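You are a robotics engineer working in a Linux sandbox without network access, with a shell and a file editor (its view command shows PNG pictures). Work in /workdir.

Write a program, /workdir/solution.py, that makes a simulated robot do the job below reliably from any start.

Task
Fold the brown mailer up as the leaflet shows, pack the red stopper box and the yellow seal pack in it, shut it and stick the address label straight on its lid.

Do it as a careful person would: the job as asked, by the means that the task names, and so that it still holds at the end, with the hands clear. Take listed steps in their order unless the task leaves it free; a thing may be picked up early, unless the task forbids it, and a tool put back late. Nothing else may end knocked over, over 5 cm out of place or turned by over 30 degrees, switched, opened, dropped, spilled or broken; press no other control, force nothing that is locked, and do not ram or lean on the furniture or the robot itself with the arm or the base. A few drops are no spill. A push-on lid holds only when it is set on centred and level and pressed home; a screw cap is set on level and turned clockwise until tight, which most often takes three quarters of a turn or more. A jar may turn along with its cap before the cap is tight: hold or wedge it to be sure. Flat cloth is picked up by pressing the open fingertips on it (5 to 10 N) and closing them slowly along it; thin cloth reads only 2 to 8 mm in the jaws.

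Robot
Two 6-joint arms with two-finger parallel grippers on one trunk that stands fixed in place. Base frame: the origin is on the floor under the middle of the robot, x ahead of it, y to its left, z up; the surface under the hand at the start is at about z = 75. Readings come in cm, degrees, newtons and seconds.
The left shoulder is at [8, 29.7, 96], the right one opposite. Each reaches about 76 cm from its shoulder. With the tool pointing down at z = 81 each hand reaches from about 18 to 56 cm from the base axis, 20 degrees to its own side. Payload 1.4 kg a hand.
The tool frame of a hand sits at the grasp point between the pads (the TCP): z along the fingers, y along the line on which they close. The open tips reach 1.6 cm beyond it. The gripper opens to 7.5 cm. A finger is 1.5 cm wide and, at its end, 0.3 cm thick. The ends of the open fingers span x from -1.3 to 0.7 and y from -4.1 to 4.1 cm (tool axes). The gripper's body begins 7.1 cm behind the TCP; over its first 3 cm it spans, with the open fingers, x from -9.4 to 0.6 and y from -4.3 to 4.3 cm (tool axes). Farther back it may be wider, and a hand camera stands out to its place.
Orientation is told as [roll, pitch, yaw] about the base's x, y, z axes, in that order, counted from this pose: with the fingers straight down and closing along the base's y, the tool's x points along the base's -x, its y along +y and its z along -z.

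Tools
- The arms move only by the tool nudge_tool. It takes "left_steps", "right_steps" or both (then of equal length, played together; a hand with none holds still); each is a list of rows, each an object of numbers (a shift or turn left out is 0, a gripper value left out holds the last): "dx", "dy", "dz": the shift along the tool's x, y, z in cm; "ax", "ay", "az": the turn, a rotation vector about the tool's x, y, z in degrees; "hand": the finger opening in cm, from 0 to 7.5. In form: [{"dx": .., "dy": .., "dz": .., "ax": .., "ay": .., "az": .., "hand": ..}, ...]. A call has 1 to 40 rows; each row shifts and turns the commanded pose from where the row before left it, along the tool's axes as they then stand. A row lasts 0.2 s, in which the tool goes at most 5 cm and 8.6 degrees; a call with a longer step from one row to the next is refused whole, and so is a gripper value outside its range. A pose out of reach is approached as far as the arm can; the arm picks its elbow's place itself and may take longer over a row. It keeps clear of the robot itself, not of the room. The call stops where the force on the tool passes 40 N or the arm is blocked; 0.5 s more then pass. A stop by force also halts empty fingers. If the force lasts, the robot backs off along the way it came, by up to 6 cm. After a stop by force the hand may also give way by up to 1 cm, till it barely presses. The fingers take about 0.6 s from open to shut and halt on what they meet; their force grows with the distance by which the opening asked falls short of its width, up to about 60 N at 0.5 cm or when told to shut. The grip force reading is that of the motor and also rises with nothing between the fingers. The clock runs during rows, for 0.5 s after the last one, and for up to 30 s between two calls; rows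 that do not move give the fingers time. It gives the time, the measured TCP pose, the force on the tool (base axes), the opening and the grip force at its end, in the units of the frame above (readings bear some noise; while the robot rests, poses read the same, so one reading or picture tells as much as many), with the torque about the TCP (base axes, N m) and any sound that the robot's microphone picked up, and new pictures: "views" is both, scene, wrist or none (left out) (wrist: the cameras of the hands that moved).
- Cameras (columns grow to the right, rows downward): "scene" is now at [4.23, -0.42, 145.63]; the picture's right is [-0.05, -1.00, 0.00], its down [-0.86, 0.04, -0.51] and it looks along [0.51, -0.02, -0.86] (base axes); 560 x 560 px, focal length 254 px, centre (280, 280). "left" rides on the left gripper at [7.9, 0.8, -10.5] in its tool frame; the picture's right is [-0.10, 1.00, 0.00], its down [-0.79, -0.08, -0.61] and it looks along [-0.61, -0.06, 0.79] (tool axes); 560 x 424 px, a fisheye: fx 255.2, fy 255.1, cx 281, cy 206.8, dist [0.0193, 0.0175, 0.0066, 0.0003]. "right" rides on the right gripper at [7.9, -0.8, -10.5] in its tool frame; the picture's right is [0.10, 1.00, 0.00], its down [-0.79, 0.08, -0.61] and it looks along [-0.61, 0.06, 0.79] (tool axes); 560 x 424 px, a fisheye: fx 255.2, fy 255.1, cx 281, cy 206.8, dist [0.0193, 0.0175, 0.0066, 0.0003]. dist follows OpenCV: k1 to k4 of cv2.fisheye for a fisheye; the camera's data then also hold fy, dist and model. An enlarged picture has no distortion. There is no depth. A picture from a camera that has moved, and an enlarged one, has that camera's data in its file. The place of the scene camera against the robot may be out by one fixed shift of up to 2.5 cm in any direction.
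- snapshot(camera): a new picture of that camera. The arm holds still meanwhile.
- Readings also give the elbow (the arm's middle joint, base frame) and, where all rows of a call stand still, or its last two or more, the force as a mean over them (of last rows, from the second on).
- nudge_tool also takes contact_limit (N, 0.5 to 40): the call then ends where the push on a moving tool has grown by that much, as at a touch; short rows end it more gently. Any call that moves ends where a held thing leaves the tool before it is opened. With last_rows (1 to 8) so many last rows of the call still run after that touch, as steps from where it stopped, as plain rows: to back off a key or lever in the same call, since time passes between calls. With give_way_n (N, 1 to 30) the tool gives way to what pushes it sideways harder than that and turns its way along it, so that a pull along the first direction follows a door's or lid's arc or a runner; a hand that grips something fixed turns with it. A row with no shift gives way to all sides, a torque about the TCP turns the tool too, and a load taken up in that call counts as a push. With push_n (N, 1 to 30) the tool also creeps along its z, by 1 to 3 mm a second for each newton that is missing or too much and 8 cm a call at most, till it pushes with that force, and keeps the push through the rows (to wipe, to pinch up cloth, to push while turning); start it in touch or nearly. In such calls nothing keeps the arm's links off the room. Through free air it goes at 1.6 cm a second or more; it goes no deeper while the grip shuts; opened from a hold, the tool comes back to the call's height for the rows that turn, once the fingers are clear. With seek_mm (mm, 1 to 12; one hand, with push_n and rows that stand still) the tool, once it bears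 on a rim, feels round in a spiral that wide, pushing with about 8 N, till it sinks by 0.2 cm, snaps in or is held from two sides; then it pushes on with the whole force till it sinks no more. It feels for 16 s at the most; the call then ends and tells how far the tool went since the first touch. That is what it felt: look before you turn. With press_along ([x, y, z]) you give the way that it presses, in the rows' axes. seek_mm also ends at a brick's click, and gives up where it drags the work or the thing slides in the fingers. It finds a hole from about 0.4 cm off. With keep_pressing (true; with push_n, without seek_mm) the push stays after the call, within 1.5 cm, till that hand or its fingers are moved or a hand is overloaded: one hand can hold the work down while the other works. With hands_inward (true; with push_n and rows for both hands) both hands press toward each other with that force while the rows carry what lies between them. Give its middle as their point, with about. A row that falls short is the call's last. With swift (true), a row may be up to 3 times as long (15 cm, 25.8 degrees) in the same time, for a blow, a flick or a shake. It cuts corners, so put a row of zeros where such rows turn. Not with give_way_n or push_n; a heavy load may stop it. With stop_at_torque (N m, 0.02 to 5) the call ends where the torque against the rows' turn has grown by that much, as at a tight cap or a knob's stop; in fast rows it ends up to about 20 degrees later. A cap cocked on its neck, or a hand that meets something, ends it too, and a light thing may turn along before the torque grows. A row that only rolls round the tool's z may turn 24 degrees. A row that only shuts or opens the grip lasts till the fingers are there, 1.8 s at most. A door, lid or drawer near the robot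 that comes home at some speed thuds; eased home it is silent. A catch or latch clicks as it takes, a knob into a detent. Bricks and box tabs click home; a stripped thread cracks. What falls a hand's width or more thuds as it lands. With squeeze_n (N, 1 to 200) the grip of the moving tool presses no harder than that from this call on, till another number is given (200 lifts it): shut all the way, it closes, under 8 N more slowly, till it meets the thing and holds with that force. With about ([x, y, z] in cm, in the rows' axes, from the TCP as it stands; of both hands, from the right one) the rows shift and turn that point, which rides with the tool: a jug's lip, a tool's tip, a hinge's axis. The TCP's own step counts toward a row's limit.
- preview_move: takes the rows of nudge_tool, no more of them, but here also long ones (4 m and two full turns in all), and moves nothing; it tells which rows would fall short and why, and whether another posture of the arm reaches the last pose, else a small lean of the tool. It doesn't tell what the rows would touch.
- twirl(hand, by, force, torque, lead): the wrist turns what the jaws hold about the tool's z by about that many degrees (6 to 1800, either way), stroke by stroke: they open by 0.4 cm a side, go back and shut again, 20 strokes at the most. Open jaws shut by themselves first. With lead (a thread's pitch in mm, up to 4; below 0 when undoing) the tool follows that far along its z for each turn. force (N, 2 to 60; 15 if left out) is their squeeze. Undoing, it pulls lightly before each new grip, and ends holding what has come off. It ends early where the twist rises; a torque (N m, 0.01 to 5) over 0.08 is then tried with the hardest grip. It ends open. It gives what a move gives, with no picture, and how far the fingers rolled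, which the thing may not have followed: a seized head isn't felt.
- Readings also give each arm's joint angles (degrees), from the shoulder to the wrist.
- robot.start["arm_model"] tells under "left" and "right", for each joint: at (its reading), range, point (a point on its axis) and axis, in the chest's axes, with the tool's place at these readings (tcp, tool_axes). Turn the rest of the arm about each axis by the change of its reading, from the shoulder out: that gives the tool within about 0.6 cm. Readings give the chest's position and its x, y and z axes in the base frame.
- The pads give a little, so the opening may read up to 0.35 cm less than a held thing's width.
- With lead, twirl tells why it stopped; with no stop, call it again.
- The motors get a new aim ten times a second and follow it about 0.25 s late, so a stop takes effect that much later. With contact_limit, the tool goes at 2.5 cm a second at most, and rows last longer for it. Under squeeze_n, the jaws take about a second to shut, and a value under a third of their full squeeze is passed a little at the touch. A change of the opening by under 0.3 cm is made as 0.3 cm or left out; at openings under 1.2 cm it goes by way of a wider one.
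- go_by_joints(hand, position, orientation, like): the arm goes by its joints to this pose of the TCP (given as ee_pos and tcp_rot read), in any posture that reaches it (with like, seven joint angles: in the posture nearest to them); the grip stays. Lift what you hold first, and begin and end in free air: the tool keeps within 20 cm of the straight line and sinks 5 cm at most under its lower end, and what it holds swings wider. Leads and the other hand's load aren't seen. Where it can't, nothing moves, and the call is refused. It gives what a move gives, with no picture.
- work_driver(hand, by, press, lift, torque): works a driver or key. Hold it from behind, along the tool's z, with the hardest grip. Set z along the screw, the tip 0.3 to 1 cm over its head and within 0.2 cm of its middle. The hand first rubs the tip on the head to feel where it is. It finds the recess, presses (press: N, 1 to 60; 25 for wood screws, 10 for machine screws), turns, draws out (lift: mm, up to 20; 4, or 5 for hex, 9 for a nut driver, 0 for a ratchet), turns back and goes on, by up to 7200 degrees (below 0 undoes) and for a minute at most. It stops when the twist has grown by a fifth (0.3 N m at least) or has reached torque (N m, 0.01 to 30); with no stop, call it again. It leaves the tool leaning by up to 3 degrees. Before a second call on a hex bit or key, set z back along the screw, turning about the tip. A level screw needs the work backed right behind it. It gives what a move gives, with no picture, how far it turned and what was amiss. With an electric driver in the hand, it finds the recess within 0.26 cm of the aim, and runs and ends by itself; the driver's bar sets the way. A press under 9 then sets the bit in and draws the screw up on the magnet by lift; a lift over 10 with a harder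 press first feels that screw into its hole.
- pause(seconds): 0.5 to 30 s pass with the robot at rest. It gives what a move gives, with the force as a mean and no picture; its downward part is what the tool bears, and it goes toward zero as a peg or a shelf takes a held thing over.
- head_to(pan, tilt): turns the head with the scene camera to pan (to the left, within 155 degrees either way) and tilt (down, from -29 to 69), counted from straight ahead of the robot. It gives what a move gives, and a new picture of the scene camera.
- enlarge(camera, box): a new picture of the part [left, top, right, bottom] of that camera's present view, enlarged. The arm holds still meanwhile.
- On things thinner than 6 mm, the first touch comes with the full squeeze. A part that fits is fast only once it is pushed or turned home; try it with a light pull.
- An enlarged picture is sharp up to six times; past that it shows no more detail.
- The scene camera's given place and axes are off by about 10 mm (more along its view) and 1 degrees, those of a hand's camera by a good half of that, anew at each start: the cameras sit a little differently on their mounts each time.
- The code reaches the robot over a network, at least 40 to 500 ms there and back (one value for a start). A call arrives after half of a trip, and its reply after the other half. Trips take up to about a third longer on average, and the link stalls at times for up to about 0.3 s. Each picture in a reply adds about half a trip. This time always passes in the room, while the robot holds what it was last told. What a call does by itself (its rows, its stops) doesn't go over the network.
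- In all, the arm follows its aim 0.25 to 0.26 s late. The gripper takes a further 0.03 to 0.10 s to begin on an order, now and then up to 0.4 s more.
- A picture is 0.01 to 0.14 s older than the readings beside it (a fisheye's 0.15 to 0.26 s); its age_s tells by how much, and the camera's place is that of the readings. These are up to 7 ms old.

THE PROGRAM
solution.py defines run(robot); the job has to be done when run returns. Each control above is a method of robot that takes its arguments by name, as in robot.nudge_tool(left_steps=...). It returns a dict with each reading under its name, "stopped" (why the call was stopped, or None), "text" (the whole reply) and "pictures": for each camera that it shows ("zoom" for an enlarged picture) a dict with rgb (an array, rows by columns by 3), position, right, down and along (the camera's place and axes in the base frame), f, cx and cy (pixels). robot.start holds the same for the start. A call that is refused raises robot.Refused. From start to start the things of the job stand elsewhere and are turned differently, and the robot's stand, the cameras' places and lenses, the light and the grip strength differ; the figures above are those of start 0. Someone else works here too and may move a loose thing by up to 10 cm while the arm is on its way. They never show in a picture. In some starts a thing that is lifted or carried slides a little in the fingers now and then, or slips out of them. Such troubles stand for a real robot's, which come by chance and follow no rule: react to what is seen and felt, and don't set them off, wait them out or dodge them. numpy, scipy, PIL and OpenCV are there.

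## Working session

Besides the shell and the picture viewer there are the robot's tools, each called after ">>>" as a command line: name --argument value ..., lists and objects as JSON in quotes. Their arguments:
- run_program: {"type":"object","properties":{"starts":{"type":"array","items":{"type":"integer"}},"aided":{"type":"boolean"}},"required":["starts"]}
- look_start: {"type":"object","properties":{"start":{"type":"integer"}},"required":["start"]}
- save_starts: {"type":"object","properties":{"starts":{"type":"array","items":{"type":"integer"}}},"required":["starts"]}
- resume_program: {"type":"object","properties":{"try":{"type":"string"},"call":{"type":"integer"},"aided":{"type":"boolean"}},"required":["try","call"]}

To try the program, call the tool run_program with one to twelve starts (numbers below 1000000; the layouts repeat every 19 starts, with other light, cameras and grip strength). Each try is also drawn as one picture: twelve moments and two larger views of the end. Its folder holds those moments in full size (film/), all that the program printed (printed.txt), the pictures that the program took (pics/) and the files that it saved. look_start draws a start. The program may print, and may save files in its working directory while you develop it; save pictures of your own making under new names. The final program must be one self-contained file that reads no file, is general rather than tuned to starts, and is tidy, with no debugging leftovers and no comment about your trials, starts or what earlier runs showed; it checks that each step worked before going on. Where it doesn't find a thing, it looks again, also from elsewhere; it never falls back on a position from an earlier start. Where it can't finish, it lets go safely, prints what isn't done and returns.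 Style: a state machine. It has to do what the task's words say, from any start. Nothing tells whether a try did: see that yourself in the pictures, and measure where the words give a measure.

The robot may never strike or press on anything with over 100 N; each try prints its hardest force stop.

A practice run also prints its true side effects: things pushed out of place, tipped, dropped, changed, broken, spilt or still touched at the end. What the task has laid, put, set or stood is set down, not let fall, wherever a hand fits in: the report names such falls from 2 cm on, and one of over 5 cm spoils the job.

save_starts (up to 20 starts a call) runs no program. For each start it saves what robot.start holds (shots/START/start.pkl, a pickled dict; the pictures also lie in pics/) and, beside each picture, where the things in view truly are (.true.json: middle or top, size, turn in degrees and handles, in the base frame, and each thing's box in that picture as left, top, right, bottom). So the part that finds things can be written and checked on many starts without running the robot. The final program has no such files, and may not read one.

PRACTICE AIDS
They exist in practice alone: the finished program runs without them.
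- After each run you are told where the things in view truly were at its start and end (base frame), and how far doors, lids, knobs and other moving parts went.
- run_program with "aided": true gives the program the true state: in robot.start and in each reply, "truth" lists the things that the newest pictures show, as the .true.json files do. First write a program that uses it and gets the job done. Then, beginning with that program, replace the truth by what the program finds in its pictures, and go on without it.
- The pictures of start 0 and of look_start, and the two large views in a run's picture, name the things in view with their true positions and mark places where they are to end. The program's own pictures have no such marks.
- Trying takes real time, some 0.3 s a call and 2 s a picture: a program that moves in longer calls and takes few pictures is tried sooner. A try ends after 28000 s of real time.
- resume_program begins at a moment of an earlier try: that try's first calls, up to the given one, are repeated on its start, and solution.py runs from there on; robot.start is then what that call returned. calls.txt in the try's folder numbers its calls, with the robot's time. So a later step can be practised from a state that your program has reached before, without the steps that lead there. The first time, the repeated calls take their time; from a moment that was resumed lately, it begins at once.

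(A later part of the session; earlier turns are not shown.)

>>> run_program --starts '[19,20,21,23,24,25,27,29,31,32,34,36]' --aided true

```text
start 19: the program ran to its end; ended at 757 s after 330 calls; force stops 0; side effects: none; picture: runs/040_start19/film.png
truly, at the start (base frame, cm): brown mailer middle [40.1, 8.4, 75.1], turned -108.0 degrees; red stopper box middle [49.1, 37.3, 76.4], turned -15.0 degrees; brown mailer inside top [40.5, 8.3, 75.3], turned -108.0 degrees; yellow seal pack middle [61.6, 29.8, 75.9], turned -156.0 degrees; address label middle [45.8, -37.6, 82.5], turned -66.0 degrees; brown mailer right front ear middle [27.2, -0.3, 75.1], turned to -0.0 degrees (shut 90.0, open 0.0); brown mailer right wall top middle [34.8, -8.0, 75.1], turned to 0.0 degrees (shut 90.0, open 0.0); brown mailer right inner wall middle [33.6, -11.7, 75.1], turned to 0.0 degrees (shut 90.0, open 0.0); brown mailer right outer wall middle [36.0, -4.3, 75.1], turned to 0.0 degrees (shut 90.0, open 0.0); brown mailer front wall middle [31.0, 11.4, 75.1], turned to 0.0 degrees (shut 90.0, open 0.0); brown mailer right back ear middle [45.4, -6.2, 75.1], turned to 0.0 degrees (shut 90.0, open 0.0); brown mailer back wall middle [49.4, 5.4, 75.1], turned to -0.0 degrees (shut 90.0, open 0.0); brown mailer right lid wing middle [54.9, -8.4, 75.1], turned to 0.0 degrees (shut 90.0, open 0.0); brown mailer left front ear middle [34.9, 23.0, 75.1], turned to -0.0 degrees (shut 90.0, open 0.0); brown mailer left outer wall middle [44.3, 21.1, 75.1], turned to 0.0 degrees (shut 90.0, open 0.0); brown mailer left inner wall middle [46.7, 28.5, 75.1], turned to 0.0 degrees (shut 90.0, open 0.0)
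truly, at the end (base frame, cm): brown mailer middle [39.4, 8.4, 75.1], turned -83.0 degrees; brown mailer inside top [39.8, 8.4, 75.3], turned -83.0 degrees; address label middle [40.8, 6.7, 82.2], turned -82.0 degrees; brown mailer left wall top middle [38.2, 17.8, 82.3], turned to 88.3 degrees (shut 90.0, open 0.0); brown mailer left front ear middle [34.8, 17.4, 78.6], turned to 89.5 degrees (shut 90.0, open 0.0); brown mailer left outer wall middle [38.2, 18.2, 78.7], turned to 89.6 degrees (shut 90.0, open 0.0); brown mailer left lid wing middle [38.4, 17.1, 79.4], turned to 89.2 degrees (shut 90.0, open 0.0); brown mailer left inner wall middle [38.3, 17.5, 78.8], turned to 91.2 degrees (shut 90.0, open 0.0); label feeder middle [49.5, -36.0, 78.7], turned -66.0 degrees; brown mailer left back ear middle [41.5, 18.2, 78.5], turned to 89.6 degrees (shut 90.0, open 0.0); red scrap tray middle [46.5, -57.0, 76.7], turned -90.0 degrees; brown mailer lid middle [39.4, 8.4, 82.0], turned to 91.2 degrees (shut 90.0, open 0.0); brown mailer front wall middle [33.3, 7.6, 78.7], turned to 89.3 degrees (shut 90.0, open 0.0); brown mailer tuck flap middle [33.6, 7.7, 78.6], turned to 88.5 degrees (shut 90.0, open 0.0); brown mailer back wall middle [45.4, 9.2, 78.7], turned to 91.1 degrees (shut 90.0, open 0.0)
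truly, parts that move: brown mailer right front ear turns from 90 (shut) to 0 (open) degrees: -0 at the start, -76 to 159.4 on the way, 89.6 at the end; brown mailer right wall top turns from 90 (shut) to 0 (open) degrees: 0 at the start, 0 to 99.5 on the way, 82 at the end; brown mailer right inner wall turns from 90 (shut) to 0 (open) degrees: 0 at the start, 0 to 107.8 on the way, 97.4 at the end; brown mailer right outer wall turns from 90 (shut) to 0 (open) degrees: 0 at the start, -0.2 to 90.3 on the way, 89.7 at the end; brown mailer front wall turns from 90 (shut) to 0 (open) degrees: 0 at the start, 0 to 160.8 on the way, 89.3 at the end; brown mailer right back ear turns from 90 (shut) to 0 (open) degrees: 0 at the start, 0 to 172 on the way, 89.6 at the end; brown mailer back wall turns from 90 (shut) to 0 (open) degrees: -0 at the start, -0.8 to 91.1 on the way, 91.1 at the end; brown mailer right lid wing turns from 90 (shut) to 0 (open) degrees: 0 at the start, 0 to 92.8 on the way, 89.2 at the end
Done. The label lies 0 degrees off straight.

start 20: the program ran to its end; ended at 158 s after 76 calls; force stops 0; side effects: none; picture: runs/040_start20/film.png
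truly, at the start (base frame, cm): brown mailer middle [42.8, 10.3, 75.1], turned -58.0 degrees; red stopper box middle [39.3, 44.2, 76.4], turned 102.0 degrees; brown mailer inside top [43.1, 10.5, 75.3], turned -58.0 degrees; yellow seal pack middle [56.3, 44.5, 75.9], turned 173.0 degrees; address label middle [57.1, -29.1, 82.5], turned -114.0 degrees; brown mailer front wall middle [34.6, 5.2, 75.1], turned to 0.0 degrees (shut 90.0, open 0.0); brown mailer right front ear middle [41.2, -5.1, 75.1], turned to -0.0 degrees (shut 90.0, open 0.0); brown mailer left front ear middle [28.2, 15.6, 75.1], turned to -0.0 degrees (shut 90.0, open 0.0); brown mailer right outer wall middle [49.9, -1.0, 75.1], turned to 0.0 degrees (shut 90.0, open 0.0); brown mailer right wall top middle [52.0, -4.3, 75.1], turned to 0.0 degrees (shut 90.0, open 0.0); brown mailer left outer wall middle [35.7, 21.7, 75.1], turned to 0.0 degrees (shut 90.0, open 0.0); brown mailer right inner wall middle [54.0, -7.6, 75.1], turned to 0.0 degrees (shut 90.0, open 0.0); brown mailer left inner wall middle [31.6, 28.2, 75.1], turned to 0.0 degrees (shut 90.0, open 0.0); brown mailer left wall top middle [33.6, 25.0, 75.1], turned to 0.0 degrees (shut 90.0, open 0.0); brown mailer back wall middle [51.0, 15.5, 75.1], turned to -0.0 degrees (shut 90.0, open 0.0); brown mailer right back ear middle [57.4, 5.0, 75.1], turned to 0.0 degrees (shut 90.0, open 0.0)
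truly, at the end (base frame, cm): brown mailer middle [42.8, 10.3, 75.1], turned -58.0 degrees; red stopper box middle [39.3, 44.2, 76.4], turned 102.0 degrees; brown mailer inside top [43.1, 10.5, 75.3], turned -58.0 degrees; yellow seal pack middle [56.3, 44.5, 75.9], turned 173.0 degrees; address label middle [57.1, -29.1, 82.5], turned -114.0 degrees; brown mailer left inner wall middle [31.6, 28.2, 75.1], turned to 0.0 degrees (shut 90.0, open 0.0); brown mailer left wall top middle [33.6, 25.0, 75.1], turned to 0.0 degrees (shut 90.0, open 0.0); brown mailer left outer wall middle [35.7, 21.7, 75.1], turned to 0.0 degrees (shut 90.0, open 0.0); brown mailer left front ear middle [28.2, 15.6, 75.1], turned to -0.0 degrees (shut 90.0, open 0.0); brown mailer left back ear middle [44.4, 25.8, 75.1], turned to 0.0 degrees (shut 90.0, open 0.0); red scrap tray middle [51.5, -52.0, 76.7], turned -90.0 degrees; brown mailer left lid wing middle [53.1, 30.2, 75.1], turned to 0.0 degrees (shut 90.0, open 0.0); brown mailer front wall middle [34.6, 5.2, 75.1], turned to 0.0 degrees (shut 90.0, open 0.0); brown mailer back wall middle [51.0, 15.5, 75.1], turned to -0.0 degrees (shut 90.0, open 0.0)
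truly, parts that move: brown mailer front wall turns from 90 (shut) to 0 (open) degrees: 0 at the start, 0 to 0 on the way, 0 at the end; brown mailer right front ear turns from 90 (shut) to 0 (open) degrees: -0 at the start, -0 to -0 on the way, -0 at the end; brown mailer left front ear turns from 90 (shut) to 0 (open) degrees: -0 at the start, -0 to -0 on the way, -0 at the end; brown mailer right outer wall turns from 90 (shut) to 0 (open) degrees: 0 at the start, 0 to 0 on the way, 0 at the end; brown mailer right wall top turns from 90 (shut) to 0 (open) degrees: 0 at the start, 0 to 0 on the way, 0 at the end; brown mailer left outer wall turns from 90 (shut) to 0 (open) degrees: 0 at the start, 0 to 0 on the way, 0 at the end; brown mailer right inner wall turns from 90 (shut) to 0 (open) degrees: 0 at the start, 0 to 0 on the way, 0 at the end; brown mailer left inner wall turns from 90 (shut) to 0 (open) degrees: 0 at the start, 0 to 0 on the way, 0 at the end
Trouble in survey: did not find the yellow seal pack
Trouble in survey: did not find the yellow seal pack
Trouble in survey: did not find the yellow seal pack

start 21: the program ran to its end; ended at 224 s after 91 calls; force stops 0; side effects: none; picture: runs/040_start21/film.png
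truly, at the start (base frame, cm): brown mailer middle [41.4, 2.8, 75.1], turned -109.0 degrees; red stopper box middle [23.8, 29.3, 76.4], turned -47.0 degrees; brown mailer inside top [41.8, 2.7, 75.3], turned -109.0 degrees; yellow seal pack middle [39.1, 32.8, 75.9], turned -15.0 degrees; address label middle [33.8, -35.4, 82.5], turned -60.0 degrees; brown mailer right front ear middle [28.5, -5.7, 75.1], turned to -0.0 degrees (shut 90.0, open 0.0); brown mailer right outer wall middle [37.2, -9.9, 75.1], turned to 0.0 degrees (shut 90.0, open 0.0); brown mailer right wall top middle [35.9, -13.5, 75.1], turned to 0.0 degrees (shut 90.0, open 0.0); brown mailer left front ear middle [36.3, 17.5, 75.1], turned to -0.0 degrees (shut 90.0, open 0.0); brown mailer right inner wall middle [34.7, -17.2, 75.1], turned to 0.0 degrees (shut 90.0, open 0.0); brown mailer front wall middle [32.3, 5.9, 75.1], turned to 0.0 degrees (shut 90.0, open 0.0); brown mailer right back ear middle [46.6, -11.8, 75.1], turned to 0.0 degrees (shut 90.0, open 0.0); brown mailer left outer wall middle [45.7, 15.5, 75.1], turned to 0.0 degrees (shut 90.0, open 0.0); brown mailer left wall top middle [47.0, 19.2, 75.1], turned to 0.0 degrees (shut 90.0, open 0.0); brown mailer left inner wall middle [48.2, 22.8, 75.1], turned to 0.0 degrees (shut 90.0, open 0.0); label feeder middle [37.3, -33.3, 78.7], turned -60.0 degrees
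truly, at the end (base frame, cm): brown mailer middle [41.4, 2.8, 75.1], turned -109.0 degrees; red stopper box middle [23.8, 29.3, 76.4], turned -47.0 degrees; brown mailer inside top [41.8, 2.7, 75.3], turned -109.0 degrees; yellow seal pack middle [39.1, 32.8, 75.9], turned -15.0 degrees; address label middle [33.8, -35.4, 82.5], turned -60.0 degrees; label feeder middle [37.3, -33.3, 78.7], turned -60.0 degrees; brown mailer left front ear middle [36.3, 17.5, 75.1], turned to -0.0 degrees (shut 90.0, open 0.0); brown mailer right inner wall middle [34.7, -17.2, 75.1], turned to 0.0 degrees (shut 90.0, open 0.0); red scrap tray middle [41.5, -62.0, 76.7], turned -90.0 degrees; brown mailer right wall top middle [35.9, -13.5, 75.1], turned to 0.0 degrees (shut 90.0, open 0.0); brown mailer left inner wall middle [48.2, 22.8, 75.1], turned to 0.0 degrees (shut 90.0, open 0.0); brown mailer left wall top middle [47.0, 19.2, 75.1], turned to 0.0 degrees (shut 90.0, open 0.0); brown mailer left outer wall middle [45.7, 15.5, 75.1], turned to 0.0 degrees (shut 90.0, open 0.0); brown mailer right outer wall middle [37.2, -9.9, 75.1], turned to 0.0 degrees (shut 90.0, open 0.0); brown mailer front wall middle [32.3, 5.9, 75.1], turned to 0.0 degrees (shut 90.0, open 0.0); brown mailer right front ear middle [28.5, -5.7, 75.1], turned to -0.0 degrees (shut 90.0, open 0.0)
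truly, parts that move: brown mailer right front ear turns from 90 (shut) to 0 (open) degrees: -0 at the start, -0 to -0 on the way, -0 at the end; brown mailer right outer wall turns from 90 (shut) to 0 (open) degrees: 0 at the start, 0 to 0 on the way, 0 at the end; brown mailer right wall top turns from 90 (shut) to 0 (open) degrees: 0 at the start, 0 to 0 on the way, 0 at the end; brown mailer left front ear turns from 90 (shut) to 0 (open) degrees: -0 at the start, -0 to -0 on the way, -0 at the end; brown mailer right inner wall turns from 90 (shut) to 0 (open) degrees: 0 at the start, 0 to 0 on the way, 0 at the end; brown mailer front wall turns from 90 (shut) to 0 (open) degrees: 0 at the start, 0 to 0 on the way, 0 at the end; brown mailer right back ear turns from 90 (shut) to 0 (open) degrees: 0 at the start, 0 to 0 on the way, 0 at the end; brown mailer left outer wall turns from 90 (shut) to 0 (open) degrees: 0 at the start, 0 to 0 on the way, 0 at the end
Trouble in survey: found no room to work on the mailer
Trouble in survey: found no room to work on the mailer
Trouble in survey: did not find the yellow seal pack

start 23: the program ran to its end; ended at 294 s after 146 calls; force stops 3, the hardest at 40 N; side effects: sp mailer left back ear is still touched; picture: runs/040_start23/film.png
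truly, at the start (base frame, cm): brown mailer middle [43.2, 5.2, 75.1], turned -97.0 degrees; red stopper box middle [40.1, 37.0, 76.4], turned -24.0 degrees; brown mailer inside top [43.6, 5.2, 75.3], turned -97.0 degrees; yellow seal pack middle [55.1, 39.1, 75.9], turned 68.0 degrees; address label middle [57.6, -19.5, 82.5], turned -125.0 degrees; brown mailer right front ear middle [32.3, -5.8, 75.1], turned to -0.0 degrees (shut 90.0, open 0.0); brown mailer front wall middle [33.6, 6.4, 75.1], turned to 0.0 degrees (shut 90.0, open 0.0); brown mailer right outer wall middle [41.7, -8.1, 75.1], turned to 0.0 degrees (shut 90.0, open 0.0); brown mailer right wall top middle [41.2, -11.9, 75.1], turned to 0.0 degrees (shut 90.0, open 0.0); brown mailer right inner wall middle [40.8, -15.7, 75.1], turned to 0.0 degrees (shut 90.0, open 0.0); brown mailer left front ear middle [35.2, 18.5, 75.1], turned to -0.0 degrees (shut 90.0, open 0.0); brown mailer right back ear middle [51.3, -8.0, 75.1], turned to 0.0 degrees (shut 90.0, open 0.0); brown mailer back wall middle [52.9, 4.1, 75.1], turned to -0.0 degrees (shut 90.0, open 0.0); brown mailer left outer wall middle [44.8, 18.5, 75.1], turned to 0.0 degrees (shut 90.0, open 0.0); brown mailer left wall top middle [45.2, 22.4, 75.1], turned to 0.0 degrees (shut 90.0, open 0.0); brown mailer left back ear middle [54.2, 16.3, 75.1], turned to 0.0 degrees (shut 90.0, open 0.0)
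truly, at the end (base frame, cm): brown mailer middle [42.3, 2.8, 77.1], turned -90.0 degrees; red stopper box middle [40.1, 37.0, 76.4], turned -24.0 degrees; brown mailer inside top [42.7, 2.8, 77.2], turned -90.0 degrees; yellow seal pack middle [55.1, 39.1, 75.9], turned 68.0 degrees; address label middle [57.6, -19.5, 82.5], turned -125.0 degrees; brown mailer left back ear middle [52.2, 12.3, 78.5], turned to 89.5 degrees (shut 90.0, open 0.0); brown mailer front wall middle [32.7, 2.8, 78.3], turned to 0.0 degrees (shut 90.0, open 0.0); brown mailer right front ear middle [32.8, -9.4, 78.3], turned to 0.1 degrees (shut 90.0, open 0.0); brown mailer left lid wing middle [61.5, 14.2, 75.2], turned to 0.2 degrees (shut 90.0, open 0.0); brown mailer back wall middle [51.9, 2.8, 75.8], turned to -0.9 degrees (shut 90.0, open 0.0); brown mailer left outer wall middle [42.3, 16.2, 77.1], turned to 0.0 degrees (shut 90.0, open 0.0); brown mailer lid middle [61.4, 2.8, 75.2], turned to 7.9 degrees (shut 90.0, open 0.0); brown mailer left wall top middle [42.3, 20.1, 77.1], turned to 0.1 degrees (shut 90.0, open 0.0); brown mailer left front ear middle [32.8, 15.1, 78.3], turned to 0.0 degrees (shut 90.0, open 0.0); brown mailer right outer wall middle [42.3, -10.6, 77.1], turned to -0.1 degrees (shut 90.0, open 0.0); brown mailer left inner wall middle [42.3, 23.9, 77.1], turned to 0.1 degrees (shut 90.0, open 0.0)
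truly, parts that move: brown mailer right front ear turns from 90 (shut) to 0 (open) degrees: -0 at the start, -0 to 0.1 on the way, 0.1 at the end; brown mailer front wall turns from 90 (shut) to 0 (open) degrees: 0 at the start, -0.3 to 0.1 on the way, 0 at the end; brown mailer right outer wall turns from 90 (shut) to 0 (open) degrees: 0 at the start, -0.5 to 0.2 on the way, -0.1 at the end; brown mailer right wall top turns from 90 (shut) to 0 (open) degrees: 0 at the start, -0.2 to 0.2 on the way, 0.2 at the end; brown mailer right inner wall turns from 90 (shut) to 0 (open) degrees: 0 at the start, -0.2 to 0.2 on the way, 0.2 at the end; brown mailer left front ear turns from 90 (shut) to 0 (open) degrees: -0 at the start, -0 to 0.1 on the way, 0 at the end; brown mailer right back ear turns from 90 (shut) to 0 (open) degrees: 0 at the start, 0 to 172 on the way, 93.4 at the end; brown mailer back wall turns from 90 (shut) to 0 (open) degrees: -0 at the start, -1 to 2 on the way, -0.9 at the end
Trouble in raise_front_wall: stopped in row 8 (right hand): the force on the tool passed its limit at 40 N (the readings are from after the stop); the commanded pose is now the measured one
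While letting go: a pose was out of reach
Trouble in raise_front_wall: stopped in row 11 (right hand): the force on the tool passed its limit at 40 N (the readings are from after the stop); the commanded pose is now the measured one
Trouble in raise_front_wall: stopped in row 11 (right hand): the force on the tool passed its limit at 40 N (the readings are from after the stop); the commanded pose is now the measured one

start 24: the program ran to its end; ended at 1020 s after 475 calls; force stops 0; side effects: none; picture: runs/040_start24/film.png
truly, at the start (base frame, cm): brown mailer middle [26.0, -8.1, 75.1], turned -108.0 degrees; red stopper box middle [47.2, 12.9, 76.4], turned -14.0 degrees; brown mailer inside top [26.3, -8.2, 75.3], turned -108.0 degrees; yellow seal pack middle [35.5, 28.3, 75.9], turned -163.0 degrees; address label middle [40.5, -40.8, 82.5], turned -73.0 degrees; brown mailer left outer wall middle [30.2, 4.6, 75.1], turned to 0.0 degrees (shut 90.0, open 0.0); brown mailer left wall top middle [31.4, 8.3, 75.1], turned to 0.0 degrees (shut 90.0, open 0.0); brown mailer left front ear middle [20.8, 6.5, 75.1], turned to -0.0 degrees (shut 90.0, open 0.0); brown mailer left inner wall middle [32.6, 11.9, 75.1], turned to 0.0 degrees (shut 90.0, open 0.0); brown mailer left back ear middle [38.9, 0.5, 75.1], turned to 0.0 degrees (shut 90.0, open 0.0); brown mailer front wall middle [16.8, -5.1, 75.1], turned to 0.0 degrees (shut 90.0, open 0.0); brown mailer right back ear middle [31.2, -22.8, 75.1], turned to 0.0 degrees (shut 90.0, open 0.0); brown mailer right outer wall middle [21.7, -20.8, 75.1], turned to 0.0 degrees (shut 90.0, open 0.0); brown mailer back wall middle [35.2, -11.2, 75.1], turned to -0.0 degrees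 (shut 90.0, open 0.0); brown mailer right wall top middle [20.5, -24.5, 75.1], turned to 0.0 degrees (shut 90.0, open 0.0); brown mailer right inner wall middle [19.3, -28.1, 75.1], turned to 0.0 degrees (shut 90.0, open 0.0)
truly, at the end (base frame, cm): brown mailer middle [42.8, 6.2, 75.1], turned -86.0 degrees; red stopper box middle [42.4, 8.8, 76.7], turned 5.0 degrees; brown mailer inside top [43.2, 6.2, 75.3], turned -86.0 degrees; address label middle [43.0, 4.6, 82.2], turned -85.0 degrees; label feeder middle [44.4, -39.6, 78.7], turned -73.0 degrees; brown mailer left wall top middle [42.1, 15.7, 82.3], turned to 84.1 degrees (shut 90.0, open 0.0); brown mailer left front ear middle [38.7, 15.5, 78.6], turned to 89.6 degrees (shut 90.0, open 0.0); brown mailer left outer wall middle [42.1, 16.0, 78.7], turned to 89.6 degrees (shut 90.0, open 0.0); brown mailer left inner wall middle [42.1, 15.3, 78.8], turned to 95.3 degrees (shut 90.0, open 0.0); brown mailer left lid wing middle [42.3, 14.9, 79.4], turned to 89.2 degrees (shut 90.0, open 0.0); brown mailer left back ear middle [45.4, 15.9, 78.5], turned to 89.6 degrees (shut 90.0, open 0.0); red scrap tray middle [41.5, -67.0, 76.7], turned -90.0 degrees; brown mailer front wall middle [36.6, 5.8, 78.7], turned to 89.3 degrees (shut 90.0, open 0.0); brown mailer tuck flap middle [36.9, 5.8, 78.6], turned to 88.4 degrees (shut 90.0, open 0.0); brown mailer lid middle [42.8, 6.2, 82.0], turned to 91.2 degrees (shut 90.0, open 0.0)
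truly, parts that move: brown mailer left outer wall turns from 90 (shut) to 0 (open) degrees: 0 at the start, -0.4 to 90.3 on the way, 89.6 at the end; brown mailer left wall top turns from 90 (shut) to 0 (open) degrees: 0 at the start, 0 to 99.6 on the way, 84.1 at the end; brown mailer left front ear turns from 90 (shut) to 0 (open) degrees: -0 at the start, -70.9 to 157.5 on the way, 89.6 at the end; brown mailer left inner wall turns from 90 (shut) to 0 (open) degrees: 0 at the start, 0 to 108.5 on the way, 95.3 at the end; brown mailer left back ear turns from 90 (shut) to 0 (open) degrees: 0 at the start, 0 to 172 on the way, 89.6 at the end; brown mailer front wall turns from 90 (shut) to 0 (open) degrees: 0 at the start, 0 to 159.1 on the way, 89.3 at the end; brown mailer right back ear turns from 90 (shut) to 0 (open) degrees: 0 at the start, 0 to 172 on the way, 89.6 at the end; brown mailer right outer wall turns from 90 (shut) to 0 (open) degrees: 0 at the start, -0.3 to 90.3 on the way, 89.7 at the end
Done. The label lies 1 degrees off straight.

start 25: the program ran to its end; ended at 97 s after 52 calls; force stops 0; side effects: none; picture: runs/040_start25/film.png
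truly, at the start (base frame, cm): brown mailer middle [38.5, 2.6, 75.1], turned -85.0 degrees; red stopper box middle [20.7, 21.5, 76.4], turned 98.0 degrees; brown mailer inside top [38.9, 2.6, 75.3], turned -85.0 degrees; yellow seal pack middle [52.5, 33.0, 75.9], turned 44.0 degrees; address label middle [51.2, -23.1, 82.5], turned -101.0 degrees; brown mailer left inner wall middle [36.8, 23.6, 75.1], turned to 0.0 degrees (shut 90.0, open 0.0); brown mailer left wall top middle [37.1, 19.8, 75.1], turned to 0.0 degrees (shut 90.0, open 0.0); brown mailer left outer wall middle [37.5, 15.9, 75.1], turned to 0.0 degrees (shut 90.0, open 0.0); brown mailer right front ear middle [30.0, -10.4, 75.1], turned to -0.0 degrees (shut 90.0, open 0.0); brown mailer left front ear middle [28.0, 14.0, 75.1], turned to -0.0 degrees (shut 90.0, open 0.0); brown mailer front wall middle [28.9, 1.8, 75.1], turned to 0.0 degrees (shut 90.0, open 0.0); brown mailer left back ear middle [47.1, 15.5, 75.1], turned to 0.0 degrees (shut 90.0, open 0.0); brown mailer right outer wall middle [39.6, -10.8, 75.1], turned to 0.0 degrees (shut 90.0, open 0.0); brown mailer right wall top middle [39.9, -14.7, 75.1], turned to 0.0 degrees (shut 90.0, open 0.0); brown mailer right inner wall middle [40.2, -18.5, 75.1], turned to 0.0 degrees (shut 90.0, open 0.0); brown mailer left lid wing middle [56.8, 15.4, 75.1], turned to 0.0 degrees (shut 90.0, open 0.0)
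truly, at the end (base frame, cm): brown mailer middle [38.5, 2.6, 75.1], turned -85.0 degrees; red stopper box middle [20.7, 21.5, 76.4], turned 98.0 degrees; brown mailer inside top [38.9, 2.6, 75.3], turned -85.0 degrees; yellow seal pack middle [52.5, 33.0, 75.9], turned 44.0 degrees; address label middle [51.2, -23.1, 82.5], turned -101.0 degrees; brown mailer left front ear middle [28.0, 14.0, 75.1], turned to -0.0 degrees (shut 90.0, open 0.0); brown mailer left inner wall middle [36.8, 23.6, 75.1], turned to 0.0 degrees (shut 90.0, open 0.0); brown mailer left wall top middle [37.1, 19.8, 75.1], turned to 0.0 degrees (shut 90.0, open 0.0); brown mailer left outer wall middle [37.5, 15.9, 75.1], turned to 0.0 degrees (shut 90.0, open 0.0); brown mailer front wall middle [28.9, 1.8, 75.1], turned to 0.0 degrees (shut 90.0, open 0.0); brown mailer left back ear middle [47.1, 15.5, 75.1], turned to 0.0 degrees (shut 90.0, open 0.0); brown mailer back wall middle [48.2, 3.3, 75.1], turned to -0.0 degrees (shut 90.0, open 0.0); brown mailer right front ear middle [30.0, -10.4, 75.1], turned to -0.0 degrees (shut 90.0, open 0.0); red scrap tray middle [41.5, -57.0, 76.7], turned -90.0 degrees; brown mailer left lid wing middle [56.8, 15.4, 75.1], turned to 0.0 degrees (shut 90.0, open 0.0); brown mailer right inner wall middle [40.2, -18.5, 75.1], turned to 0.0 degrees (shut 90.0, open 0.0)
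truly, parts that move: brown mailer left inner wall turns from 90 (shut) to 0 (open) degrees: 0 at the start, 0 to 0 on the way, 0 at the end; brown mailer left wall top turns from 90 (shut) to 0 (open) degrees: 0 at the start, 0 to 0 on the way, 0 at the end; brown mailer left outer wall turns from 90 (shut) to 0 (open) degrees: 0 at the start, 0 to 0 on the way, 0 at the end; brown mailer right front ear turns from 90 (shut) to 0 (open) degrees: -0 at the start, -0 to -0 on the way, -0 at the end; brown mailer left front ear turns from 90 (shut) to 0 (open) degrees: -0 at the start, -0 to -0 on the way, -0 at the end; brown mailer front wall turns from 90 (shut) to 0 (open) degrees: 0 at the start, 0 to 0 on the way, 0 at the end; brown mailer left back ear turns from 90 (shut) to 0 (open) degrees: 0 at the start, 0 to 0 on the way, 0 at the end; brown mailer right outer wall turns from 90 (shut) to 0 (open) degrees: 0 at the start, 0 to 0 on the way, 0 at the end
Trouble in fold_back_ears: a pose was out of reach
Trouble in fold_back_ears: a pose was out of reach
Trouble in fold_back_ears: a pose was out of reach

start 27: the program ran to its end; ended at 769 s after 349 calls; force stops 0; side effects: none; picture: runs/040_start27/film.png
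truly, at the start (base frame, cm): brown mailer middle [43.3, -5.8, 75.1], turned -43.0 degrees; red stopper box middle [46.4, 30.1, 76.4], turned -48.0 degrees; brown mailer inside top [43.6, -5.5, 75.3], turned -43.0 degrees; yellow seal pack middle [63.4, 29.9, 75.9], turned -147.0 degrees; address label middle [45.5, -36.3, 82.5], turned -80.0 degrees; brown mailer left back ear middle [40.8, 9.5, 75.1], turned to 0.0 degrees (shut 90.0, open 0.0); brown mailer left lid wing middle [48.1, 16.0, 75.1], turned to 0.0 degrees (shut 90.0, open 0.0); brown mailer left inner wall middle [27.8, 8.5, 75.1], turned to 0.0 degrees (shut 90.0, open 0.0); brown mailer left wall top middle [30.6, 5.9, 75.1], turned to 0.0 degrees (shut 90.0, open 0.0); brown mailer left outer wall middle [33.5, 3.3, 75.1], turned to 0.0 degrees (shut 90.0, open 0.0); label feeder middle [49.5, -35.5, 78.7], turned -80.0 degrees; brown mailer lid middle [56.4, 8.3, 75.1], turned to -0.0 degrees (shut 90.0, open 0.0); brown mailer back wall middle [49.9, 1.3, 75.1], turned to -0.0 degrees (shut 90.0, open 0.0); brown mailer tuck flap middle [62.6, 15.1, 75.1], turned to -0.0 degrees (shut 90.0, open 0.0); brown mailer left front ear middle [27.8, -4.5, 75.1], turned to -0.0 degrees (shut 90.0, open 0.0); red scrap tray middle [51.5, -62.0, 76.7], turned -90.0 degrees
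truly, at the end (base frame, cm): brown mailer middle [40.8, 8.9, 75.1], turned -83.0 degrees; brown mailer inside top [41.2, 8.9, 75.3], turned -83.0 degrees; address label middle [41.7, 7.3, 82.2], turned -83.0 degrees; brown mailer left wall top middle [39.6, 18.3, 82.3], turned to 89.1 degrees (shut 90.0, open 0.0); brown mailer left front ear middle [36.2, 17.9, 78.6], turned to 89.5 degrees (shut 90.0, open 0.0); brown mailer left outer wall middle [39.6, 18.7, 78.7], turned to 89.6 degrees (shut 90.0, open 0.0); label feeder middle [49.5, -35.5, 78.7], turned -80.0 degrees; brown mailer left lid wing middle [39.8, 17.6, 79.4], turned to 89.2 degrees (shut 90.0, open 0.0); brown mailer left inner wall middle [39.6, 18.0, 78.8], turned to 90.3 degrees (shut 90.0, open 0.0); brown mailer left back ear middle [42.9, 18.7, 78.5], turned to 89.6 degrees (shut 90.0, open 0.0); brown mailer front wall middle [34.6, 8.1, 78.7], turned to 89.3 degrees (shut 90.0, open 0.0); brown mailer tuck flap middle [34.9, 8.2, 78.6], turned to 88.4 degrees (shut 90.0, open 0.0); brown mailer lid middle [40.8, 8.9, 82.0], turned to 91.2 degrees (shut 90.0, open 0.0); red scrap tray middle [51.5, -62.0, 76.7], turned -90.0 degrees; brown mailer back wall middle [46.8, 9.6, 78.7], turned to 91.0 degrees (shut 90.0, open 0.0)
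truly, parts that move: brown mailer left back ear turns from 90 (shut) to 0 (open) degrees: 0 at the start, 0 to 172 on the way, 89.6 at the end; brown mailer left lid wing turns from 90 (shut) to 0 (open) degrees: 0 at the start, 0 to 92.9 on the way, 89.2 at the end; brown mailer left inner wall turns from 90 (shut) to 0 (open) degrees: 0 at the start, 0 to 104.7 on the way, 90.3 at the end; brown mailer left wall top turns from 90 (shut) to 0 (open) degrees: 0 at the start, 0 to 99.6 on the way, 89.1 at the end; brown mailer left outer wall turns from 90 (shut) to 0 (open) degrees: 0 at the start, -0.5 to 90.3 on the way, 89.6 at the end; brown mailer lid turns from 90 (shut) to 0 (open) degrees: -0 at the start, -0.9 to 91.2 on the way, 91.2 at the end; brown mailer back wall turns from 90 (shut) to 0 (open) degrees: -0 at the start, -1 to 91.1 on the way, 91 at the end; brown mailer tuck flap turns from 90 (shut) to 0 (open) degrees: -0 at the start, -11 to 129.1 on the way, 88.4 at the end
Done. The label lies 0 degrees off straight.

start 29: the program ran to its end; ended at 349 s after 161 calls; force stops 0; side effects: sp mailer left front ear is still touched; sp mailer right back ear is still touched; picture: runs/040_start29/film.png
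truly, at the start (base frame, cm): brown mailer middle [37.4, -9.9, 75.1], turned -82.0 degrees; red stopper box middle [47.5, 13.5, 76.4], turned 151.0 degrees; brown mailer inside top [37.8, -9.9, 75.3], turned -82.0 degrees; yellow seal pack middle [43.4, 25.2, 75.9], turned 5.0 degrees; address label middle [46.9, -43.0, 82.5], turned -115.0 degrees; brown mailer left front ear middle [26.2, 0.9, 75.1], turned to -0.0 degrees (shut 90.0, open 0.0); brown mailer left wall top middle [35.0, 7.2, 75.1], turned to 0.0 degrees (shut 90.0, open 0.0); brown mailer left inner wall middle [34.5, 11.0, 75.1], turned to 0.0 degrees (shut 90.0, open 0.0); brown mailer left outer wall middle [35.6, 3.3, 75.1], turned to 0.0 degrees (shut 90.0, open 0.0); brown mailer front wall middle [27.9, -11.3, 75.1], turned to 0.0 degrees (shut 90.0, open 0.0); brown mailer right front ear middle [29.7, -23.4, 75.1], turned to -0.0 degrees (shut 90.0, open 0.0); brown mailer right outer wall middle [39.3, -23.2, 75.1], turned to 0.0 degrees (shut 90.0, open 0.0); brown mailer right wall top middle [39.9, -27.0, 75.1], turned to 0.0 degrees (shut 90.0, open 0.0); brown mailer left back ear middle [45.2, 3.6, 75.1], turned to 0.0 degrees (shut 90.0, open 0.0); brown mailer right inner wall middle [40.4, -30.8, 75.1], turned to 0.0 degrees (shut 90.0, open 0.0); brown mailer right back ear middle [48.6, -20.7, 75.1], turned to 0.0 degrees (shut 90.0, open 0.0)
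truly, at the end (base frame, cm): brown mailer middle [36.5, 1.7, 75.2], turned -85.0 degrees; red stopper box middle [65.6, 23.2, 76.4], turned 173.0 degrees; brown mailer inside top [36.9, 1.8, 75.3], turned -85.0 degrees; yellow seal pack middle [56.5, 29.1, 75.9], turned -41.0 degrees; brown mailer right back ear middle [46.8, -6.9, 78.0], turned to 89.9 degrees (shut 90.0, open 0.0); brown mailer left front ear middle [31.3, 8.5, 78.6], turned to 143.9 degrees (shut 90.0, open 0.0); brown mailer front wall middle [30.3, 1.2, 78.7], turned to 89.8 degrees (shut 90.0, open 0.0); brown mailer left outer wall middle [35.3, 15.1, 75.2], turned to 0.0 degrees (shut 90.0, open 0.0); brown mailer right lid wing middle [56.7, -7.8, 75.3], turned to 0.1 degrees (shut 90.0, open 0.0); brown mailer back wall middle [46.2, 2.6, 75.2], turned to 1.0 degrees (shut 90.0, open 0.0); brown mailer right outer wall middle [37.7, -11.6, 75.2], turned to 0.3 degrees (shut 90.0, open 0.0); brown mailer left wall top middle [34.9, 18.9, 75.2], turned to 0.0 degrees (shut 90.0, open 0.0); brown mailer right wall top middle [38.1, -15.5, 75.2], turned to 0.0 degrees (shut 90.0, open 0.0); brown mailer lid middle [55.6, 3.5, 75.3], turned to -1.1 degrees (shut 90.0, open 0.0); brown mailer left back ear middle [45.1, 12.0, 78.0], turned to 91.2 degrees (shut 90.0, open 0.0); brown mailer right inner wall middle [38.4, -19.3, 75.2], turned to 0.0 degrees (shut 90.0, open 0.0)
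truly, parts that move: brown mailer left front ear turns from 90 (shut) to 0 (open) degrees: -0 at the start, -77 to 143.9 on the way, 143.9 at the end; brown mailer left wall top turns from 90 (shut) to 0 (open) degrees: 0 at the start, 0 to 0 on the way, 0 at the end; brown mailer left inner wall turns from 90 (shut) to 0 (open) degrees: 0 at the start, 0 to 0 on the way, 0 at the end; brown mailer left outer wall turns from 90 (shut) to 0 (open) degrees: 0 at the start, -0.7 to 2.6 on the way, 0 at the end; brown mailer front wall turns from 90 (shut) to 0 (open) degrees: 0 at the start, 0 to 161 on the way, 89.8 at the end; brown mailer right front ear turns from 90 (shut) to 0 (open) degrees: -0 at the start, -77 to -0 on the way, -40.7 at the end; brown mailer right outer wall turns from 90 (shut) to 0 (open) degrees: 0 at the start, -0.2 to 0.4 on the way, 0.3 at the end; brown mailer right wall top turns from 90 (shut) to 0 (open) degrees: 0 at the start, 0 to 0 on the way, 0 at the end
Trouble in fold_back_ears: did not get the yellow seal pack squarely
Trouble in raise_front_wall: a pose was out of reach
Trouble in fold_front_ears: a pose was out of reach

start 31: the program ran to its end; ended at 219 s after 143 calls; force stops 0; side effects: none; picture: runs/040_start31/film.png
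truly, at the start (base frame, cm): brown mailer middle [43.9, -4.7, 75.1], turned 141.0 degrees; red stopper box middle [39.8, 24.1, 76.4], turned 167.0 degrees; brown mailer inside top [43.7, -5.0, 75.3], turned 141.0 degrees; yellow seal pack middle [62.0, 17.2, 75.9], turned -81.0 degrees; address label middle [50.8, -35.2, 82.5], turned -81.0 degrees; brown mailer lid middle [31.7, -19.6, 75.1], turned to -0.0 degrees (shut 90.0, open 0.0); brown mailer right inner wall middle [27.6, 8.7, 75.1], turned to 0.0 degrees (shut 90.0, open 0.0); brown mailer right wall top middle [30.6, 6.3, 75.1], turned to 0.0 degrees (shut 90.0, open 0.0); brown mailer back wall middle [37.8, -12.2, 75.1], turned to -0.0 degrees (shut 90.0, open 0.0); brown mailer right outer wall middle [33.6, 3.8, 75.1], turned to 0.0 degrees (shut 90.0, open 0.0); brown mailer left lid wing middle [40.5, -26.8, 75.1], turned to 0.0 degrees (shut 90.0, open 0.0); brown mailer right front ear middle [40.6, 10.5, 75.1], turned to -0.0 degrees (shut 90.0, open 0.0); brown mailer tuck flap middle [25.9, -26.6, 75.1], turned to -0.0 degrees (shut 90.0, open 0.0); brown mailer right lid wing middle [22.9, -12.4, 75.1], turned to 0.0 degrees (shut 90.0, open 0.0); brown mailer left back ear middle [47.3, -19.9, 75.1], turned to 0.0 degrees (shut 90.0, open 0.0); brown mailer right back ear middle [28.4, -4.3, 75.1], turned to 0.0 degrees (shut 90.0, open 0.0)
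truly, at the end (base frame, cm): brown mailer middle [43.9, -4.7, 75.1], turned 141.0 degrees; red stopper box middle [39.8, 24.1, 76.4], turned 167.0 degrees; brown mailer inside top [43.7, -5.0, 75.3], turned 141.0 degrees; yellow seal pack middle [62.0, 17.2, 75.9], turned -81.0 degrees; address label middle [50.8, -35.2, 82.5], turned -81.0 degrees; brown mailer tuck flap middle [25.9, -26.6, 75.1], turned to -0.0 degrees (shut 90.0, open 0.0); brown mailer left lid wing middle [40.5, -26.8, 75.1], turned to 0.0 degrees (shut 90.0, open 0.0); brown mailer lid middle [31.7, -19.6, 75.1], turned to -0.0 degrees (shut 90.0, open 0.0); brown mailer right lid wing middle [22.9, -12.4, 75.1], turned to 0.0 degrees (shut 90.0, open 0.0); brown mailer right inner wall middle [27.6, 8.7, 75.1], turned to 0.0 degrees (shut 90.0, open 0.0); label feeder middle [54.8, -34.5, 78.7], turned -81.0 degrees; brown mailer back wall middle [37.8, -12.2, 75.1], turned to -0.0 degrees (shut 90.0, open 0.0); brown mailer left back ear middle [47.3, -19.9, 75.1], turned to 0.0 degrees (shut 90.0, open 0.0); brown mailer right wall top middle [30.6, 6.3, 75.1], turned to 0.0 degrees (shut 90.0, open 0.0); brown mailer right front ear middle [40.6, 10.5, 75.1], turned to -0.0 degrees (shut 90.0, open 0.0); brown mailer right back ear middle [28.4, -4.3, 75.1], turned to 0.0 degrees (shut 90.0, open 0.0)
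truly, parts that move: brown mailer lid turns from 90 (shut) to 0 (open) degrees: -0 at the start, -0 to -0 on the way, -0 at the end; brown mailer right inner wall turns from 90 (shut) to 0 (open) degrees: 0 at the start, 0 to 0 on the way, 0 at the end; brown mailer right wall top turns from 90 (shut) to 0 (open) degrees: 0 at the start, 0 to 0 on the way, 0 at the end; brown mailer back wall turns from 90 (shut) to 0 (open) degrees: -0 at the start, -0 to -0 on the way, -0 at the end; brown mailer right outer wall turns from 90 (shut) to 0 (open) degrees: 0 at the start, 0 to 0 on the way, 0 at the end; brown mailer left lid wing turns from 90 (shut) to 0 (open) degrees: 0 at the start, 0 to 0 on the way, 0 at the end; brown mailer right front ear turns from 90 (shut) to 0 (open) degrees: -0 at the start, -0 to -0 on the way, -0 at the end; brown mailer tuck flap turns from 90 (shut) to 0 (open) degrees: -0 at the start, -0 to -0 on the way, -0 at the end
Trouble in survey: did not find the red stopper box
Trouble in survey: did not find the yellow seal pack
Trouble in survey: did not find the yellow seal pack

start 32: the program ran to its end; ended at 323 s after 140 calls; force stops 0; side effects: sp mailer left back ear is still touched; picture: runs/040_start32/film.png
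truly, at the start (base frame, cm): brown mailer middle [26.3, -0.2, 75.1], turned -84.0 degrees; red stopper box middle [43.3, 37.6, 76.4], turned 179.0 degrees; brown mailer inside top [26.7, -0.2, 75.3], turned -84.0 degrees; yellow seal pack middle [24.1, 38.3, 75.9], turned 120.0 degrees; address label middle [48.8, -22.5, 82.5], turned -100.0 degrees; brown mailer left inner wall middle [24.2, 20.8, 75.1], turned to 0.0 degrees (shut 90.0, open 0.0); brown mailer back wall middle [36.0, 0.8, 75.1], turned to -0.0 degrees (shut 90.0, open 0.0); brown mailer left wall top middle [24.6, 17.0, 75.1], turned to 0.0 degrees (shut 90.0, open 0.0); brown mailer front wall middle [16.7, -1.2, 75.1], turned to 0.0 degrees (shut 90.0, open 0.0); brown mailer right outer wall middle [27.7, -13.5, 75.1], turned to 0.0 degrees (shut 90.0, open 0.0); brown mailer left back ear middle [34.6, 13.0, 75.1], turned to 0.0 degrees (shut 90.0, open 0.0); brown mailer left outer wall middle [25.0, 13.1, 75.1], turned to 0.0 degrees (shut 90.0, open 0.0); brown mailer right back ear middle [37.1, -11.4, 75.1], turned to 0.0 degrees (shut 90.0, open 0.0); brown mailer right front ear middle [18.0, -13.4, 75.1], turned to -0.0 degrees (shut 90.0, open 0.0); brown mailer right wall top middle [28.1, -17.4, 75.1], turned to 0.0 degrees (shut 90.0, open 0.0); brown mailer left lid wing middle [44.3, 13.1, 75.1], turned to 0.0 degrees (shut 90.0, open 0.0)
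truly, at the end (base frame, cm): brown mailer middle [38.3, 6.7, 75.2], turned -98.0 degrees; red stopper box middle [43.1, 40.7, 76.4], turned 177.0 degrees; brown mailer inside top [38.7, 6.6, 75.3], turned -98.0 degrees; yellow seal pack middle [24.1, 38.3, 75.9], turned 120.0 degrees; address label middle [48.8, -22.5, 82.5], turned -100.0 degrees; brown mailer left back ear middle [49.1, 14.8, 77.9], turned to 89.4 degrees (shut 90.0, open 0.0); brown mailer left lid wing middle [59.0, 15.2, 75.2], turned to 0.2 degrees (shut 90.0, open 0.0); brown mailer back wall middle [47.9, 5.3, 75.2], turned to -0.4 degrees (shut 90.0, open 0.0); brown mailer front wall middle [28.7, 8.1, 75.2], turned to 0.1 degrees (shut 90.0, open 0.0); brown mailer left outer wall middle [40.2, 20.0, 75.2], turned to -0.0 degrees (shut 90.0, open 0.0); brown mailer right front ear middle [27.1, -4.1, 75.2], turned to 0.0 degrees (shut 90.0, open 0.0); brown mailer left wall top middle [40.7, 23.8, 75.2], turned to 0.0 degrees (shut 90.0, open 0.0); brown mailer lid middle [57.3, 4.0, 75.2], turned to 0.3 degrees (shut 90.0, open 0.0); brown mailer left inner wall middle [41.3, 27.6, 75.2], turned to 0.0 degrees (shut 90.0, open 0.0); brown mailer right outer wall middle [36.4, -6.6, 75.2], turned to 0.0 degrees (shut 90.0, open 0.0); brown mailer right back ear middle [46.5, -4.0, 77.9], turned to 92.1 degrees (shut 90.0, open 0.0)
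truly, parts that move: brown mailer left inner wall turns from 90 (shut) to 0 (open) degrees: 0 at the start, 0 to 0 on the way, 0 at the end; brown mailer back wall turns from 90 (shut) to 0 (open) degrees: -0 at the start, -0.6 to -0 on the way, -0.4 at the end; brown mailer left wall top turns from 90 (shut) to 0 (open) degrees: 0 at the start, 0 to 0 on the way, 0 at the end; brown mailer front wall turns from 90 (shut) to 0 (open) degrees: 0 at the start, 0 to 0.1 on the way, 0.1 at the end; brown mailer right outer wall turns from 90 (shut) to 0 (open) degrees: 0 at the start, 0 to 0 on the way, 0 at the end; brown mailer left back ear turns from 90 (shut) to 0 (open) degrees: 0 at the start, 0 to 172 on the way, 89.4 at the end; brown mailer left outer wall turns from 90 (shut) to 0 (open) degrees: 0 at the start, 0 to 0.3 on the way, -0 at the end; brown mailer right back ear turns from 90 (shut) to 0 (open) degrees: 0 at the start, 0 to 172 on the way, 92.1 at the end
Trouble in raise_front_wall: stopped in row 24 (right hand): the arm was blocked (arm near the robot's body); the commanded pose is now the measured one
Trouble in raise_front_wall: stopped in row 24 (right hand): the arm was blocked (arm near the robot's body); the commanded pose is now the measured one
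Trouble in raise_front_wall: stopped in row 25 (right hand): the arm was blocked (arm near the robot's body); the commanded pose is now the measured one

start 34: the program ran to its end; ended at 554 s after 205 calls; force stops 1, the hardest at 41 N; side effects: none; picture: runs/040_start34/film.png
truly, at the start (base frame, cm): brown mailer middle [39.4, 16.7, 75.1], turned -61.0 degrees; red stopper box middle [24.4, 46.2, 76.4], turned 148.0 degrees; brown mailer inside top [39.7, 16.9, 75.3], turned -61.0 degrees; yellow seal pack middle [50.8, 46.7, 75.9], turned -82.0 degrees; address label middle [36.4, -29.4, 82.5], turned -95.0 degrees; brown mailer left wall top middle [30.9, 31.7, 75.1], turned to 0.0 degrees (shut 90.0, open 0.0); brown mailer left outer wall middle [32.8, 28.3, 75.1], turned to 0.0 degrees (shut 90.0, open 0.0); brown mailer left inner wall middle [29.0, 35.0, 75.1], turned to 0.0 degrees (shut 90.0, open 0.0); brown mailer right front ear middle [37.0, 1.3, 75.1], turned to -0.0 degrees (shut 90.0, open 0.0); brown mailer left back ear middle [41.7, 32.0, 75.1], turned to 0.0 degrees (shut 90.0, open 0.0); brown mailer left front ear middle [25.0, 22.6, 75.1], turned to -0.0 degrees (shut 90.0, open 0.0); brown mailer front wall middle [30.9, 11.9, 75.1], turned to 0.0 degrees (shut 90.0, open 0.0); brown mailer back wall middle [47.8, 21.4, 75.1], turned to -0.0 degrees (shut 90.0, open 0.0); brown mailer left lid wing middle [50.6, 36.0, 75.1], turned to 0.0 degrees (shut 90.0, open 0.0); brown mailer right outer wall middle [45.9, 5.0, 75.1], turned to 0.0 degrees (shut 90.0, open 0.0); brown mailer right wall top middle [47.8, 1.6, 75.1], turned to 0.0 degrees (shut 90.0, open 0.0)
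truly, at the end (base frame, cm): brown mailer middle [41.1, 6.8, 75.1], turned -79.0 degrees; red stopper box middle [24.4, 46.2, 76.4], turned 148.0 degrees; brown mailer inside top [41.5, 6.8, 75.3], turned -79.0 degrees; yellow seal pack middle [51.3, 48.3, 75.9], turned 22.0 degrees; address label middle [36.4, -29.4, 82.5], turned -95.0 degrees; label feeder middle [40.4, -29.8, 78.7], turned -95.0 degrees; brown mailer left inner wall middle [37.1, 27.5, 75.2], turned to -0.1 degrees (shut 90.0, open 0.0); brown mailer left wall top middle [37.8, 23.7, 75.2], turned to 0.0 degrees (shut 90.0, open 0.0); red scrap tray middle [41.5, -52.0, 76.7], turned -90.0 degrees; brown mailer left front ear middle [29.6, 17.0, 76.3], turned to -0.0 degrees (shut 90.0, open 0.0); brown mailer left outer wall middle [38.6, 19.9, 75.2], turned to 0.0 degrees (shut 90.0, open 0.0); brown mailer left back ear middle [48.7, 17.9, 77.9], turned to 90.2 degrees (shut 90.0, open 0.0); brown mailer right front ear middle [34.3, -7.0, 76.3], turned to -0.0 degrees (shut 90.0, open 0.0); brown mailer right inner wall middle [45.1, -14.0, 75.2], turned to -0.0 degrees (shut 90.0, open 0.0); brown mailer front wall middle [31.8, 5.0, 76.3], turned to 19.7 degrees (shut 90.0, open 0.0); brown mailer right wall top middle [44.4, -10.2, 75.2], turned to -0.0 degrees (shut 90.0, open 0.0)
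truly, parts that move: brown mailer left wall top turns from 90 (shut) to 0 (open) degrees: 0 at the start, 0 to 0.1 on the way, 0 at the end; brown mailer left outer wall turns from 90 (shut) to 0 (open) degrees: 0 at the start, -0.8 to 3 on the way, 0 at the end; brown mailer left inner wall turns from 90 (shut) to 0 (open) degrees: 0 at the start, -0.1 to 0 on the way, -0.1 at the end; brown mailer right front ear turns from 90 (shut) to 0 (open) degrees: -0 at the start, -0 to 0.1 on the way, -0 at the end; brown mailer left back ear turns from 90 (shut) to 0 (open) degrees: 0 at the start, 0 to 172 on the way, 90.2 at the end; brown mailer left front ear turns from 90 (shut) to 0 (open) degrees: -0 at the start, -0 to 0.1 on the way, -0 at the end; brown mailer front wall turns from 90 (shut) to 0 (open) degrees: 0 at the start, 0 to 49.9 on the way, 19.7 at the end; brown mailer back wall turns from 90 (shut) to 0 (open) degrees: -0 at the start, -1.1 to 10.8 on the way, 0.1 at the end
Trouble in raise_front_wall: a pose was out of reach
Trouble in raise_front_wall: stopped in row 19 (right hand): the force on the tool passed its limit at 41 N (the readings are from after the stop); the commanded pose is now the measured one
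Not done: the front wall; the front ears; the back and left walls; the right wall; packing; shutting the lid; the label

start 36: the program ran to its end; ended at 571 s after 247 calls; force stops 0; side effects: none; picture: runs/040_start36/film.png
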